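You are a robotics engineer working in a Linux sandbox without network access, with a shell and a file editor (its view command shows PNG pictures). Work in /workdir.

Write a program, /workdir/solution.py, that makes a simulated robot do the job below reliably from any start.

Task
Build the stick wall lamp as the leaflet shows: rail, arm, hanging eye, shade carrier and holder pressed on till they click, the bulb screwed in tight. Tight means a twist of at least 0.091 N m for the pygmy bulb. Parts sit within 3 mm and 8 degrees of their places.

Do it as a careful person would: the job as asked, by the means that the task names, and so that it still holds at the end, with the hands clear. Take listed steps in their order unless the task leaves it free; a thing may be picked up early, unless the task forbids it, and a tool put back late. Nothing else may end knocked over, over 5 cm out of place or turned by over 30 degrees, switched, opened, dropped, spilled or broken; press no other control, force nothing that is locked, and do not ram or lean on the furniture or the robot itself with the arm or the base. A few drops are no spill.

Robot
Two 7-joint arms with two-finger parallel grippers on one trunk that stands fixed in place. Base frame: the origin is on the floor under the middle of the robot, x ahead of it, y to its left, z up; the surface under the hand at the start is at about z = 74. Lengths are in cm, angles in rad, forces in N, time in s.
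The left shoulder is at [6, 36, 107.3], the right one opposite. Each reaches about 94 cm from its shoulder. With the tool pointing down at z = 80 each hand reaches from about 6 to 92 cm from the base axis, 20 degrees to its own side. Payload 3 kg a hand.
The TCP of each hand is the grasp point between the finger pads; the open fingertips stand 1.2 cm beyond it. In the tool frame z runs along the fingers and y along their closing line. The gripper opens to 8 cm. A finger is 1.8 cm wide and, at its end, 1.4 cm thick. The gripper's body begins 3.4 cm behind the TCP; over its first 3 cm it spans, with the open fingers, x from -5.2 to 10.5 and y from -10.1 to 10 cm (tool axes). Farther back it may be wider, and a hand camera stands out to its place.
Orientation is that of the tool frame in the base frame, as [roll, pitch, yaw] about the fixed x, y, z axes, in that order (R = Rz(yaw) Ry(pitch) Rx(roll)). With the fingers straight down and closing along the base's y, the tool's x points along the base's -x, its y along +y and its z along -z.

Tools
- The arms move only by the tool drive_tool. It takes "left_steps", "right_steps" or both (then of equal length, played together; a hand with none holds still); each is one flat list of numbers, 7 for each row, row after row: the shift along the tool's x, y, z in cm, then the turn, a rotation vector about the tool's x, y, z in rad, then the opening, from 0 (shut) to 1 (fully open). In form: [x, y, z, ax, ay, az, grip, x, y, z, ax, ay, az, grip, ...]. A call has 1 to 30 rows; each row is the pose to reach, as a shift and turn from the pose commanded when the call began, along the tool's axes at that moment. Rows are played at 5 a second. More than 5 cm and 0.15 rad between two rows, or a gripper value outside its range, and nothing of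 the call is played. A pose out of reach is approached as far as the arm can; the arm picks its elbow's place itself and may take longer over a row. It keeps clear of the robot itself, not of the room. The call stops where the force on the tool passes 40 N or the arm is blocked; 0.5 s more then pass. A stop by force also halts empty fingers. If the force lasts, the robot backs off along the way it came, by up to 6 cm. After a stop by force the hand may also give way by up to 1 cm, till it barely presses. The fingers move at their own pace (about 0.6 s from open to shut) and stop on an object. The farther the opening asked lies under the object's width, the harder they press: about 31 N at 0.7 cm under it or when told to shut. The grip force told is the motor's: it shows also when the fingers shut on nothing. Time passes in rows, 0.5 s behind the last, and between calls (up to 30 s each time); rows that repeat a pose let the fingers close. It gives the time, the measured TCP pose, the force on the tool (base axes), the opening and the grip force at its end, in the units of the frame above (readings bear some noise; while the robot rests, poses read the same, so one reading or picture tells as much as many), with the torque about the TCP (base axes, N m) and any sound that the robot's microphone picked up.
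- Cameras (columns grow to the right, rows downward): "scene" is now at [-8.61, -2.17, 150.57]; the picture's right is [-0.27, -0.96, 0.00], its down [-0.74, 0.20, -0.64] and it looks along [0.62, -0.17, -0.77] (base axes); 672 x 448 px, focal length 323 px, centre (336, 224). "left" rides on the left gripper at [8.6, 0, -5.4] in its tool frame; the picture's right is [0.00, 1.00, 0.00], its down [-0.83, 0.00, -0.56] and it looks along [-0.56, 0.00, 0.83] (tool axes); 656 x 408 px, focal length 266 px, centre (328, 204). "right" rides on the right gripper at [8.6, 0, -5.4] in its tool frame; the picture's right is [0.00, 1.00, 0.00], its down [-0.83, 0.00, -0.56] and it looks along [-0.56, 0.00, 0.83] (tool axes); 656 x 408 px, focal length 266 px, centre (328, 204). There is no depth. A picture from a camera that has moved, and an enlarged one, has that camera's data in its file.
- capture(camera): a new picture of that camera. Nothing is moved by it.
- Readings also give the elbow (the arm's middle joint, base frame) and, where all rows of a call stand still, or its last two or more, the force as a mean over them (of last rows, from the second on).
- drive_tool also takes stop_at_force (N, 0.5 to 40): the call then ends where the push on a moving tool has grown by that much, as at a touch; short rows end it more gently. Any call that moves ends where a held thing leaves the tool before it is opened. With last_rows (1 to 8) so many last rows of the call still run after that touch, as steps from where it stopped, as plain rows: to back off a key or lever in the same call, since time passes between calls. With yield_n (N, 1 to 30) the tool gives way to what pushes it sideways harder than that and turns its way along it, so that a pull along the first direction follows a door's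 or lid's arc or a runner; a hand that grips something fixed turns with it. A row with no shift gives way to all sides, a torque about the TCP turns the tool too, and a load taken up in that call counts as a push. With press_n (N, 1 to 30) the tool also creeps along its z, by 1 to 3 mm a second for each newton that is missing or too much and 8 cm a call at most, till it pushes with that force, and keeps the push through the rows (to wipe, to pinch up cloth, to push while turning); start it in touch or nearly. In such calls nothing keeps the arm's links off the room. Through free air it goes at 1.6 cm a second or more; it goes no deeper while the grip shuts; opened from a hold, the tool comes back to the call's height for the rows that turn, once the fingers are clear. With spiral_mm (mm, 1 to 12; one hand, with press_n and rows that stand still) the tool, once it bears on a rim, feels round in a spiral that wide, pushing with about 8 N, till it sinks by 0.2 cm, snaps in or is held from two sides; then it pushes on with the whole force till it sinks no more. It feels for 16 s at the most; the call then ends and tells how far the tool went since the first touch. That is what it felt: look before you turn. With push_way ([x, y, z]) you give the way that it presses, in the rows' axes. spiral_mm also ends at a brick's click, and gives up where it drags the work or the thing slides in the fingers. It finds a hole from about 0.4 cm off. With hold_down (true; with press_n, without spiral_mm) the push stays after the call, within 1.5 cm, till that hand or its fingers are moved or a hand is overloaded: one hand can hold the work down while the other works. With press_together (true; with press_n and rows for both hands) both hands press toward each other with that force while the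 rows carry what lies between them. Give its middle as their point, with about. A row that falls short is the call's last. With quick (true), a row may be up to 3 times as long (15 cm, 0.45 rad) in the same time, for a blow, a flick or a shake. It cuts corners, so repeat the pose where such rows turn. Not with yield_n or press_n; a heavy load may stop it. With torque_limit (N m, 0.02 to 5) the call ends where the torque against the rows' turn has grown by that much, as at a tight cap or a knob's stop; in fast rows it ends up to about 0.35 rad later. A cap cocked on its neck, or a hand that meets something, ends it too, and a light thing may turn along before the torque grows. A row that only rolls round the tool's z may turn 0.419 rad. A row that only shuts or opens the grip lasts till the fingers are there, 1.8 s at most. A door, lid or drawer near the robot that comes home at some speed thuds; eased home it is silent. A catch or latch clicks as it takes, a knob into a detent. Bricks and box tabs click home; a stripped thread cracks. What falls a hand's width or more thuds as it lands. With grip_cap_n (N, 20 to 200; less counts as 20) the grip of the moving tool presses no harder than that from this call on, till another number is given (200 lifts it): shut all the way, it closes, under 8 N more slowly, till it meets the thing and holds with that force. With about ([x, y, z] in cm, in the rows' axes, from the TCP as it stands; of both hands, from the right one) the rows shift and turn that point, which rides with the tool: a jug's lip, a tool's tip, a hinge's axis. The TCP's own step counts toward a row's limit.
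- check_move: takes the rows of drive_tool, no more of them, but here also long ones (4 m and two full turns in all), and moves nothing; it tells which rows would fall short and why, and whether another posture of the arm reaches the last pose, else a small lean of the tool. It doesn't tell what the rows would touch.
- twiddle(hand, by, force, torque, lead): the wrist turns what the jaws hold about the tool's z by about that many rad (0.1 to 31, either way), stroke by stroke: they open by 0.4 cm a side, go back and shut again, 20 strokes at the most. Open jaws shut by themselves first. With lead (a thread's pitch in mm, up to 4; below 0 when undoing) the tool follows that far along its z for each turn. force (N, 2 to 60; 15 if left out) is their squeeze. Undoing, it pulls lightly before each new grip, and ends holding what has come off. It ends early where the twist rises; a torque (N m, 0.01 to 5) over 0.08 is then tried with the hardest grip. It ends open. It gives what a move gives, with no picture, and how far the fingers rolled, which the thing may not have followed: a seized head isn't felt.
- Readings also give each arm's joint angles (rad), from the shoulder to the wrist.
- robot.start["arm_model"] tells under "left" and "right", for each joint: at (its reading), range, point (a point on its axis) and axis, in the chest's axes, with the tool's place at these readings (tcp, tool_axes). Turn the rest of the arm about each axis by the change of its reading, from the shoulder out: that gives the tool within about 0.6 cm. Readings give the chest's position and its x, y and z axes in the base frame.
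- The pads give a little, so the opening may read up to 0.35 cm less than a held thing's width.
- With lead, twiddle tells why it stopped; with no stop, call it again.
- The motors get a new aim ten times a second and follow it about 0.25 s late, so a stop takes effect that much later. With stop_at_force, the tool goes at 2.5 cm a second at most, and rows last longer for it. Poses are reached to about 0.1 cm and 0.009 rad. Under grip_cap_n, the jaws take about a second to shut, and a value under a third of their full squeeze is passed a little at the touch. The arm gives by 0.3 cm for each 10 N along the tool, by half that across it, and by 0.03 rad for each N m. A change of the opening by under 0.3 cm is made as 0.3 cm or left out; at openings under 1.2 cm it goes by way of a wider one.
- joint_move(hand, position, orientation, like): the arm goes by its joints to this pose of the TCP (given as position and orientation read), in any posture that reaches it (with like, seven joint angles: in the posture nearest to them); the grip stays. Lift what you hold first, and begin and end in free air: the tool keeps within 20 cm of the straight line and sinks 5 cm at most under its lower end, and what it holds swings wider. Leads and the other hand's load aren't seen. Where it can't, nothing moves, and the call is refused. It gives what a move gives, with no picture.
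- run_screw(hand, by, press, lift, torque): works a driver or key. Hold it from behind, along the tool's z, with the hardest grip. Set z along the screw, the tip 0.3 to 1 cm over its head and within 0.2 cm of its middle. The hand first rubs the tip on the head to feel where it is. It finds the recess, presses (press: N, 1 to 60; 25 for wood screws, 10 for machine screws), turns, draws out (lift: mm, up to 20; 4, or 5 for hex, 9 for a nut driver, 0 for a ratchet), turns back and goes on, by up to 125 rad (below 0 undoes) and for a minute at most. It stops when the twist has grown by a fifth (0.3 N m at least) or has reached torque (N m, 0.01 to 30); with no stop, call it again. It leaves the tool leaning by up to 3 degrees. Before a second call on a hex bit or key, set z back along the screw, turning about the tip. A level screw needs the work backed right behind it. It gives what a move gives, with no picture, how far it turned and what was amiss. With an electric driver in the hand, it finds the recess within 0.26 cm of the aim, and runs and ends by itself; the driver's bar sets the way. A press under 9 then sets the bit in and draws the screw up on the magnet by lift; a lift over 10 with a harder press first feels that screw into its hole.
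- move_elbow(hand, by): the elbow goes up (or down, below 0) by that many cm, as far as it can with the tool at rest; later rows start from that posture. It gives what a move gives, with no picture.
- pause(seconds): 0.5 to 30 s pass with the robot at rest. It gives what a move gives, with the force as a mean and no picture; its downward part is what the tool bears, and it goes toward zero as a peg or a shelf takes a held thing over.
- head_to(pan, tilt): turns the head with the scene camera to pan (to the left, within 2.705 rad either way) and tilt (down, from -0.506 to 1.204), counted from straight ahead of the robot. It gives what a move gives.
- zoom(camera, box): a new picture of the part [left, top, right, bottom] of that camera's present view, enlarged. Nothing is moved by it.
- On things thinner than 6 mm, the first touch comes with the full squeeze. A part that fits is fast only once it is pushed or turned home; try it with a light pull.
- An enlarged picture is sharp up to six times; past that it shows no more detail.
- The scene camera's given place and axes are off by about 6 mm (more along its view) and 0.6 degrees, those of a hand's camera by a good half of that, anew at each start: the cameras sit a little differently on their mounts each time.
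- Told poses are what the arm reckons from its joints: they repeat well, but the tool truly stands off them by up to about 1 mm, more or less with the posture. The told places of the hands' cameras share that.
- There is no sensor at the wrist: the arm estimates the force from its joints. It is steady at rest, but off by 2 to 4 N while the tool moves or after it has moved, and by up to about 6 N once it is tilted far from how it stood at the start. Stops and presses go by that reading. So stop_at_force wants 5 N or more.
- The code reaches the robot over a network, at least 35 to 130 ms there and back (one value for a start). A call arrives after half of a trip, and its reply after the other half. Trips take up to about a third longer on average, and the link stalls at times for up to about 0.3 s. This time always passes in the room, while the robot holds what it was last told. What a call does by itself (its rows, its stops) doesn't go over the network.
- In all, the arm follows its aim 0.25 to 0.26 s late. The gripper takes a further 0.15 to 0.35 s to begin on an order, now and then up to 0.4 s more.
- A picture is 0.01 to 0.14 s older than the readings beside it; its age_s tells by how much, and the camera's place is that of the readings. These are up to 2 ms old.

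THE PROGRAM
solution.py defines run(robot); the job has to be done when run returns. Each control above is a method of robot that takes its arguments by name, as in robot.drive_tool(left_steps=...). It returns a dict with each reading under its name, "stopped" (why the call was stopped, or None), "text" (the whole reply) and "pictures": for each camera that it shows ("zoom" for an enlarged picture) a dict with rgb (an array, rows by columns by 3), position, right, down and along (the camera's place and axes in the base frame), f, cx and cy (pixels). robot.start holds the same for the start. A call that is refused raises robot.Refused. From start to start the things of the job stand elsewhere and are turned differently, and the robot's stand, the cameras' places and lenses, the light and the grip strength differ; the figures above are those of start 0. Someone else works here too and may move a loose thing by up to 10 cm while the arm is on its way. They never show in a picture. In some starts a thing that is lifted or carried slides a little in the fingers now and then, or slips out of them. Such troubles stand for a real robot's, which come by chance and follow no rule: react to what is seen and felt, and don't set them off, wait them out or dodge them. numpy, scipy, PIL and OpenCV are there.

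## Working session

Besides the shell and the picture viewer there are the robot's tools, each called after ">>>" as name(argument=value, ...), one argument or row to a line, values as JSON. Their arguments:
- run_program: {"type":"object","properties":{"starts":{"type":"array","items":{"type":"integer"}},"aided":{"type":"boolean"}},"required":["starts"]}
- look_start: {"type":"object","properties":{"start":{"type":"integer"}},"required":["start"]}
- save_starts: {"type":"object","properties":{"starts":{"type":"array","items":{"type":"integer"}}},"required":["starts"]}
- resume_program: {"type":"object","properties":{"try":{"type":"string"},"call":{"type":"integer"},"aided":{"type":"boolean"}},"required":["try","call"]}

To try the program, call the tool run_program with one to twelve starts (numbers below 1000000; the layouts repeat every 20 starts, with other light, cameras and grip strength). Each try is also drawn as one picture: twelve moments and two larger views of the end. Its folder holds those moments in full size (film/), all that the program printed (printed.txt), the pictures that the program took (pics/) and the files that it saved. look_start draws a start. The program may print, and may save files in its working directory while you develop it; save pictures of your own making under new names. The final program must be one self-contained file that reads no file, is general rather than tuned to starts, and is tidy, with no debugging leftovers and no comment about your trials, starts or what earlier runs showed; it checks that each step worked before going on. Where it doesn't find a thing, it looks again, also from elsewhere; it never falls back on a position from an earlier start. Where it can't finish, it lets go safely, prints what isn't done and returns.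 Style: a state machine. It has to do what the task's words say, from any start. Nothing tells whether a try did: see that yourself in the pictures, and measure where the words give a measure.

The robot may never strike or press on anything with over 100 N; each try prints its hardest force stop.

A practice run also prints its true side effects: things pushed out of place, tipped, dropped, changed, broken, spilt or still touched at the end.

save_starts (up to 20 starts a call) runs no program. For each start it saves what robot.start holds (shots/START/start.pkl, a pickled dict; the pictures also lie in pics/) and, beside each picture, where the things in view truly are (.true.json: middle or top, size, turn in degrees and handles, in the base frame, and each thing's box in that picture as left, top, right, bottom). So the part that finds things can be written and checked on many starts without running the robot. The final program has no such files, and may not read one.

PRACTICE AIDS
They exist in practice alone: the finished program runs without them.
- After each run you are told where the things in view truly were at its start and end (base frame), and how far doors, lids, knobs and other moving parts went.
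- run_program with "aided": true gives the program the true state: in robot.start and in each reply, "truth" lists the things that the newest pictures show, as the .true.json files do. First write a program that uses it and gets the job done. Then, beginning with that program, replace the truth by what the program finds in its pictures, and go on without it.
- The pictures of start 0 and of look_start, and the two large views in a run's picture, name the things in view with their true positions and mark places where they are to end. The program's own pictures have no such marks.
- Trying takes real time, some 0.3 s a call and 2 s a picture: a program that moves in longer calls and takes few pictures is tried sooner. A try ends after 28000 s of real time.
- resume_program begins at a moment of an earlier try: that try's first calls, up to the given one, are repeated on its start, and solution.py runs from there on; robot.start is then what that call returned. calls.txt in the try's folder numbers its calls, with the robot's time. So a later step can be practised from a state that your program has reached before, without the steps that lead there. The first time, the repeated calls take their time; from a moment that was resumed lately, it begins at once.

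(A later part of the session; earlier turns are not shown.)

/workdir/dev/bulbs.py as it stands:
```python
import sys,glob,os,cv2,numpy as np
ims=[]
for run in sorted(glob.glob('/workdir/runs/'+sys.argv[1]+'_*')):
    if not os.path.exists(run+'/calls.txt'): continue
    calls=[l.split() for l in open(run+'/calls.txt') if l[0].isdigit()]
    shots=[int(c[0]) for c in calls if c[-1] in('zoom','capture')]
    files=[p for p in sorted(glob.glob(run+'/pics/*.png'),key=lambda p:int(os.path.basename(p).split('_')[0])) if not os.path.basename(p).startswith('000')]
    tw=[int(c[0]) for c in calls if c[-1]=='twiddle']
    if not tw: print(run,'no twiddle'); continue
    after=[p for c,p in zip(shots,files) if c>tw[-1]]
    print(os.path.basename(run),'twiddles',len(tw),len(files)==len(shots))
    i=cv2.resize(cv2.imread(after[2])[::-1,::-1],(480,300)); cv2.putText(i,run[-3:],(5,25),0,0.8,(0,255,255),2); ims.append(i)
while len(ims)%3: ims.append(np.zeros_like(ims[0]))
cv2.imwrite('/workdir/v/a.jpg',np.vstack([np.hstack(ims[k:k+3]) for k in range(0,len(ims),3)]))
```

View /workdir/v/a.jpg

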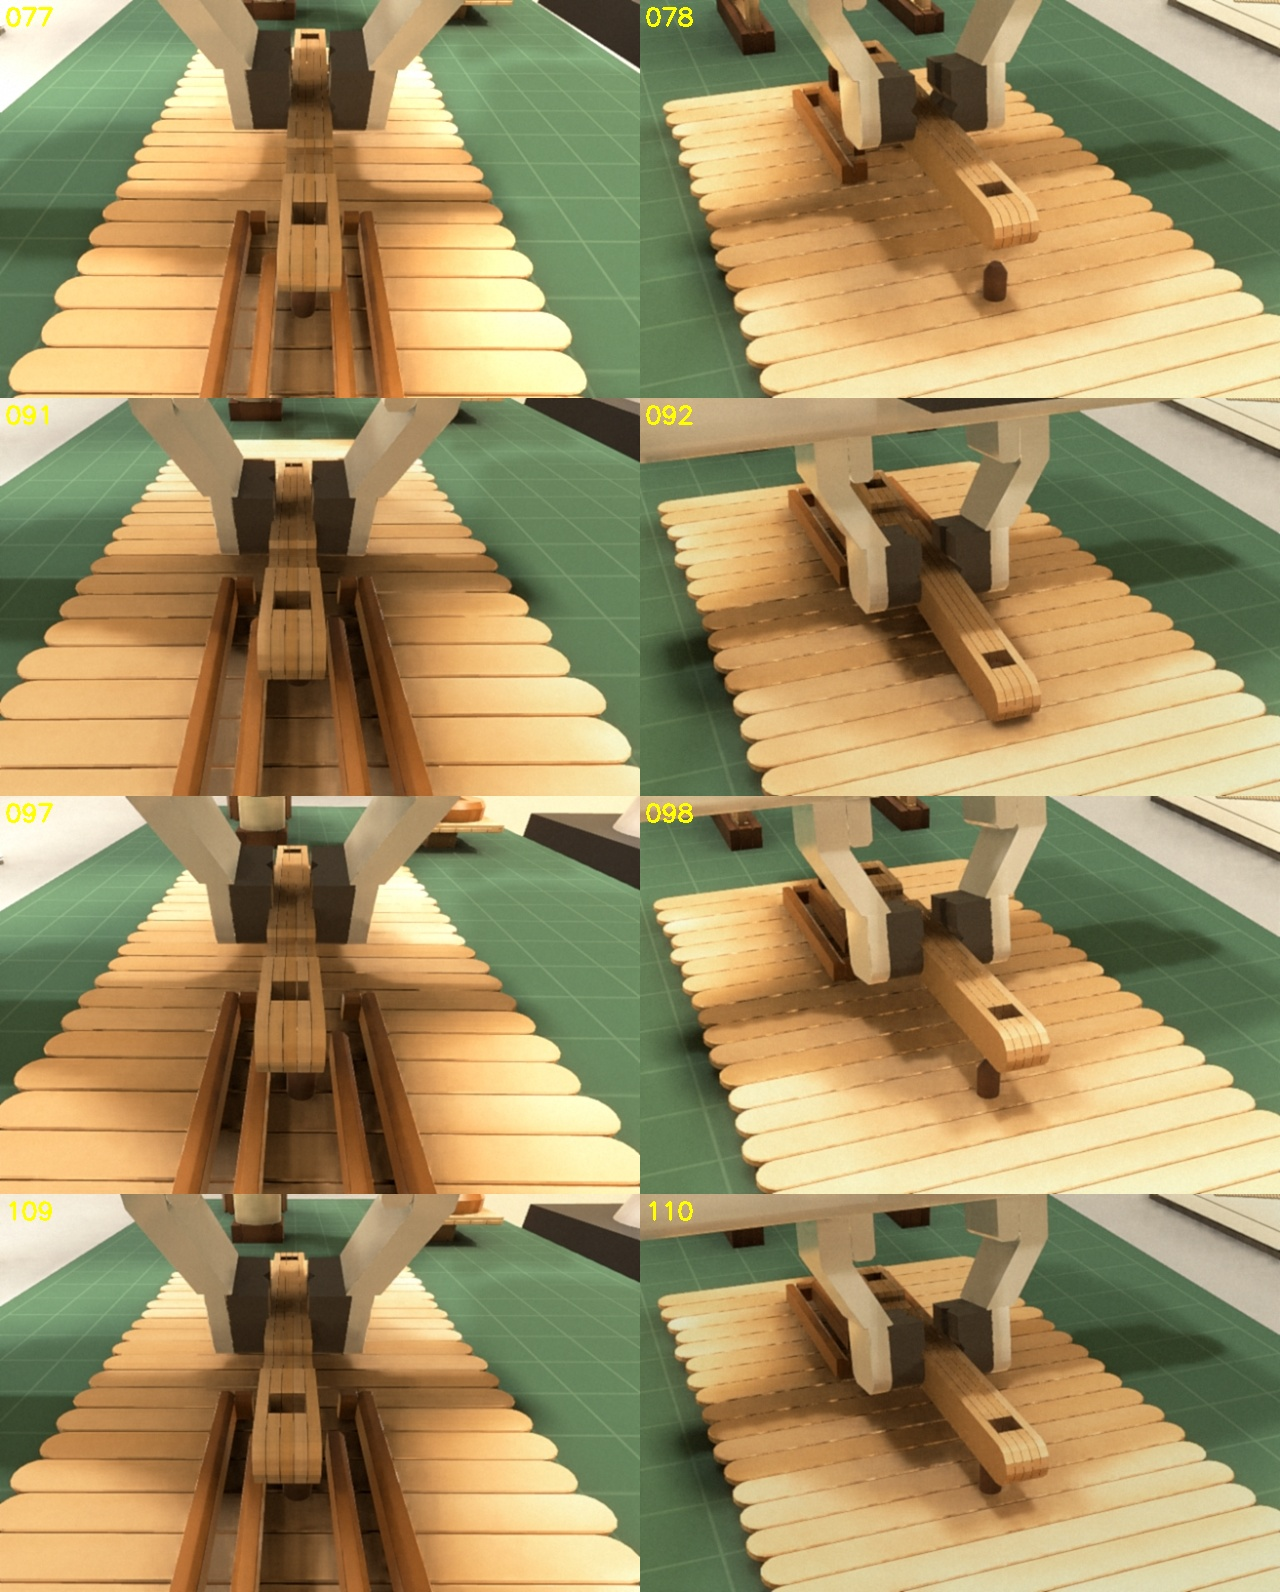

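```bash
cd /workdir && cmp solution.py dev/final_6.py && echo same && wc solution.py && python3 dev/bulbs.py 073; ls v/a.jpg
```

```text
same
  2308  13616 111678 solution.py
073_start420 twiddles 2 True
073_start421 twiddles 2 True
073_start422 twiddles 2 True
073_start423 twiddles 2 True
073_start424 twiddles 2 True
073_start425 twiddles 2 True
073_start426 twiddles 2 True
073_start433 twiddles 2 True
073_start437 twiddles 2 True
073_start438 twiddles 2 True
v/a.jpg
```

View /workdir/v/a.jpg

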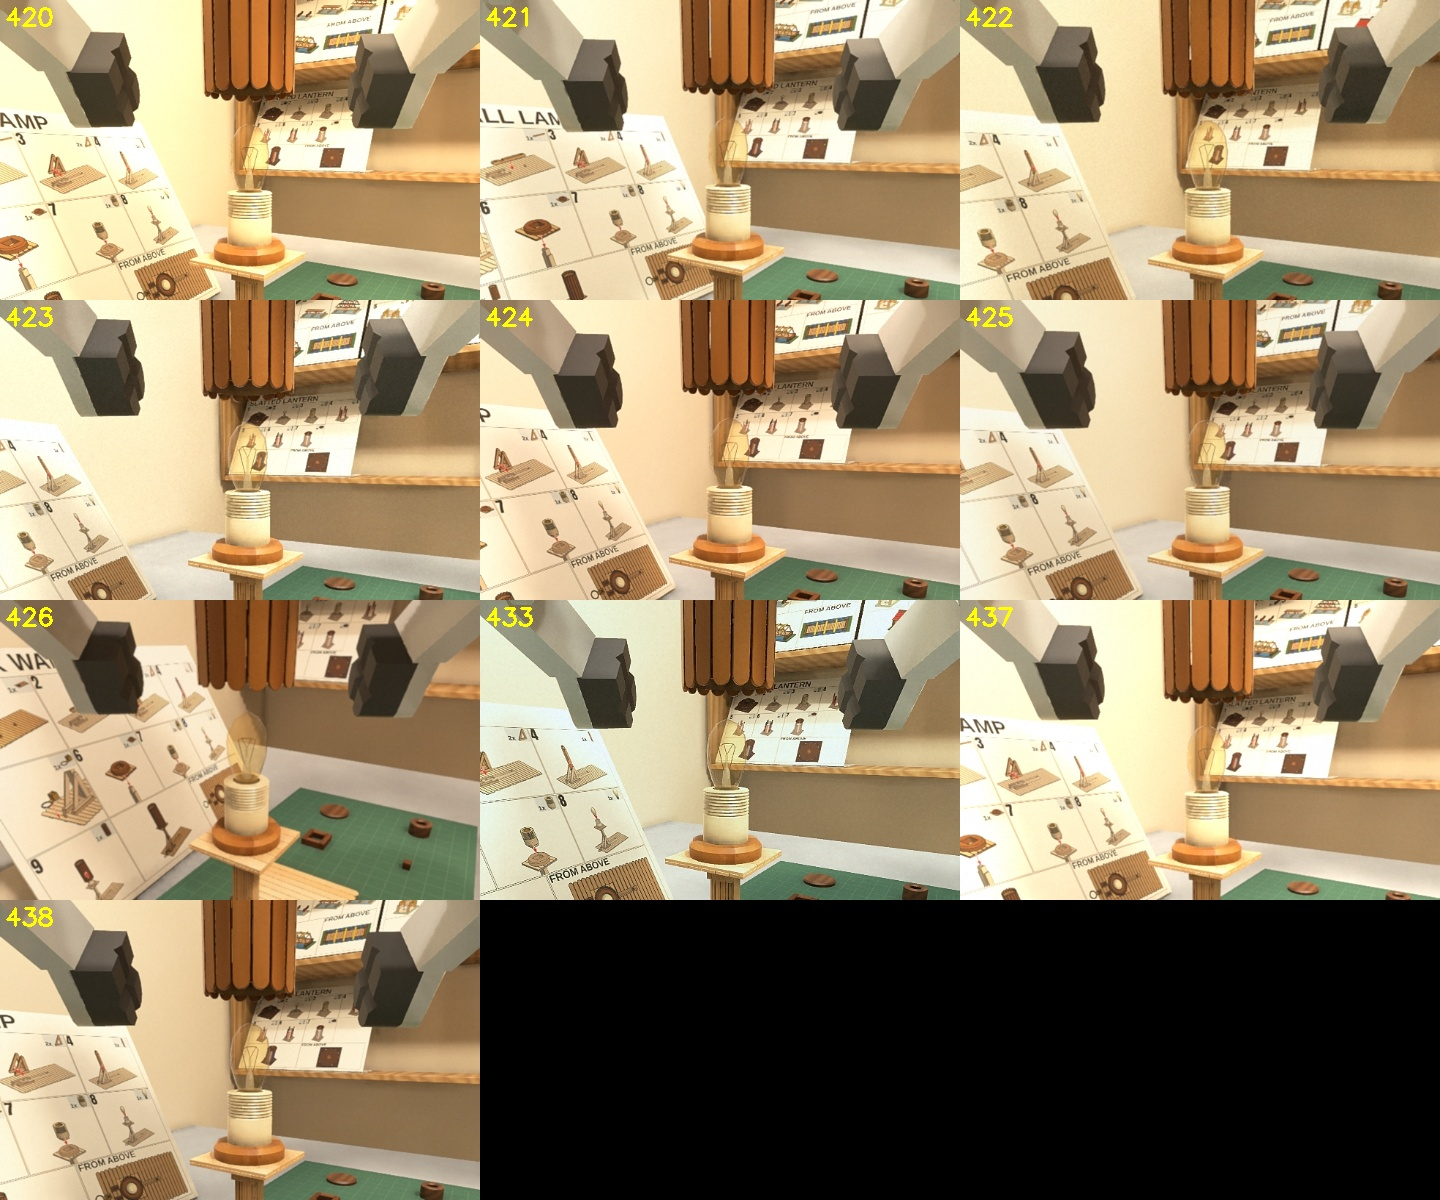

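```bash
cd /workdir && cat dev/bulbs.py; ls runs | tail -12; for d in runs/073_*; do echo "== $d"; tail -4 $d/printed.txt; done
```

```text
import sys,glob,os,cv2,numpy as np
ims=[]
for run in sorted(glob.glob('/workdir/runs/'+sys.argv[1]+'_*')):
    if not os.path.exists(run+'/calls.txt'): continue
    calls=[l.split() for l in open(run+'/calls.txt') if l[0].isdigit()]
    shots=[int(c[0]) for c in calls if c[-1] in('zoom','capture')]
    files=[p for p in sorted(glob.glob(run+'/pics/*.png'),key=lambda p:int(os.path.basename(p).split('_')[0])) if not os.path.basename(p).startswith('000')]
    tw=[int(c[0]) for c in calls if c[-1]=='twiddle']
    if not tw: print(run,'no twiddle'); continue
    after=[p for c,p in zip(shots,files) if c>tw[-1]]
    print(os.path.basename(run),'twiddles',len(tw),len(files)==len(shots))
    i=cv2.resize(cv2.imread(after[2])[::-1,::-1],(480,300)); cv2.putText(i,run[-3:],(5,25),0,0.8,(0,255,255),2); ims.append(i)
while len(ims)%3: ims.append(np.zeros_like(ims[0]))
cv2.imwrite('/workdir/v/a.jpg',np.vstack([np.hstack(ims[k:k+3]) for k in range(0,len(ims),3)]))
072_start419
072_start427
073_start420
073_start421
073_start422
073_start423
073_start424
073_start425
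073_start426
073_start433
073_start437
073_start438
== runs/073_start420
The lamp is built.
== runs/073_start421
The lamp is built.
== runs/073_start422
The lamp is built.
== runs/073_start423
The lamp is built.
== runs/073_start424
The lamp is built.
== runs/073_start425
The lamp is built.
== runs/073_start426
The lamp is built.
== runs/073_start433
The lamp is built.
== runs/073_start437
Setback: the rail does not go in
Setback: the rail does not go in
Setback: the brace does not sit in its place
The lamp is built.
== runs/073_start438
The lamp is built.
```

```bash
cd /workdir && python3 -m py_compile solution.py && echo compiles; grep -nE "open\(|pickle|imread|imwrite|np\.load|np\.save|truth|\bstart [0-9]|trial|debug|TODO" solution.py; echo "--- imports"; grep -nE "^(import|from) " solution.py; echo "--- prints"; grep -n "print(" solution.py; echo "--- logs"; for d in runs/072_* runs/073_*; do n=$(grep -vc "^The lamp is built" $d/printed.txt 2>/dev/null); if [ "$n" != "0" ]; then echo "== $d"; cat $d/printed.txt 2>/dev/null; fi; done
```

```text
compiles
620:    trials = [Body(body.shape, start, body.play, body.axes) for _, start in starts]
621:    for trial in trials:
622:        refine(views, [trial], fixed, (1.3 * step, 0.12, 0.08, 0.05))
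623:    enough = 0.6 * max(trial.seen for trial in trials)
624:    return max(trials, key=lambda trial: trial.support * min(trial.seen, enough))
847:    trials = [Body(shape, body.pose @ middle @ pose(turn=turn.as_rotvec()) @ inverse(middle), FREE_PLAY)
849:    return max((locate(views, trial, (*0.06 * size, 0, 0, 0), fixed) for trial in trials), key=merit)
--- imports
5:from the robot, z up.
7:import itertools
8:from dataclasses import dataclass, field
9:from functools import cached_property, lru_cache
11:import cv2
12:import numpy as np
13:from scipy import ndimage
14:from scipy.optimize import least_squares
15:from scipy.spatial import ConvexHull
16:from scipy.spatial.transform import Rotation
--- prints
1716:                print(f"Setback: {trouble}")
2284:        print("The lamp is built.")
2292:                print(f"Setback: {trouble}")
2304:        print("Not done: " + ", ".join(left))
--- logs
== runs/072_start410
Setback: the brace slipped out of the left hand
Setback: the shade carrier slipped out of the right hand
The lamp is built.
== runs/072_start413
Setback: the holder slipped out of the right hand
== runs/073_start437
Setback: the rail does not go in
Setback: the rail does not go in
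Setback: the rail does not go in
Setback: the brace does not sit in its place
The lamp is built.
```

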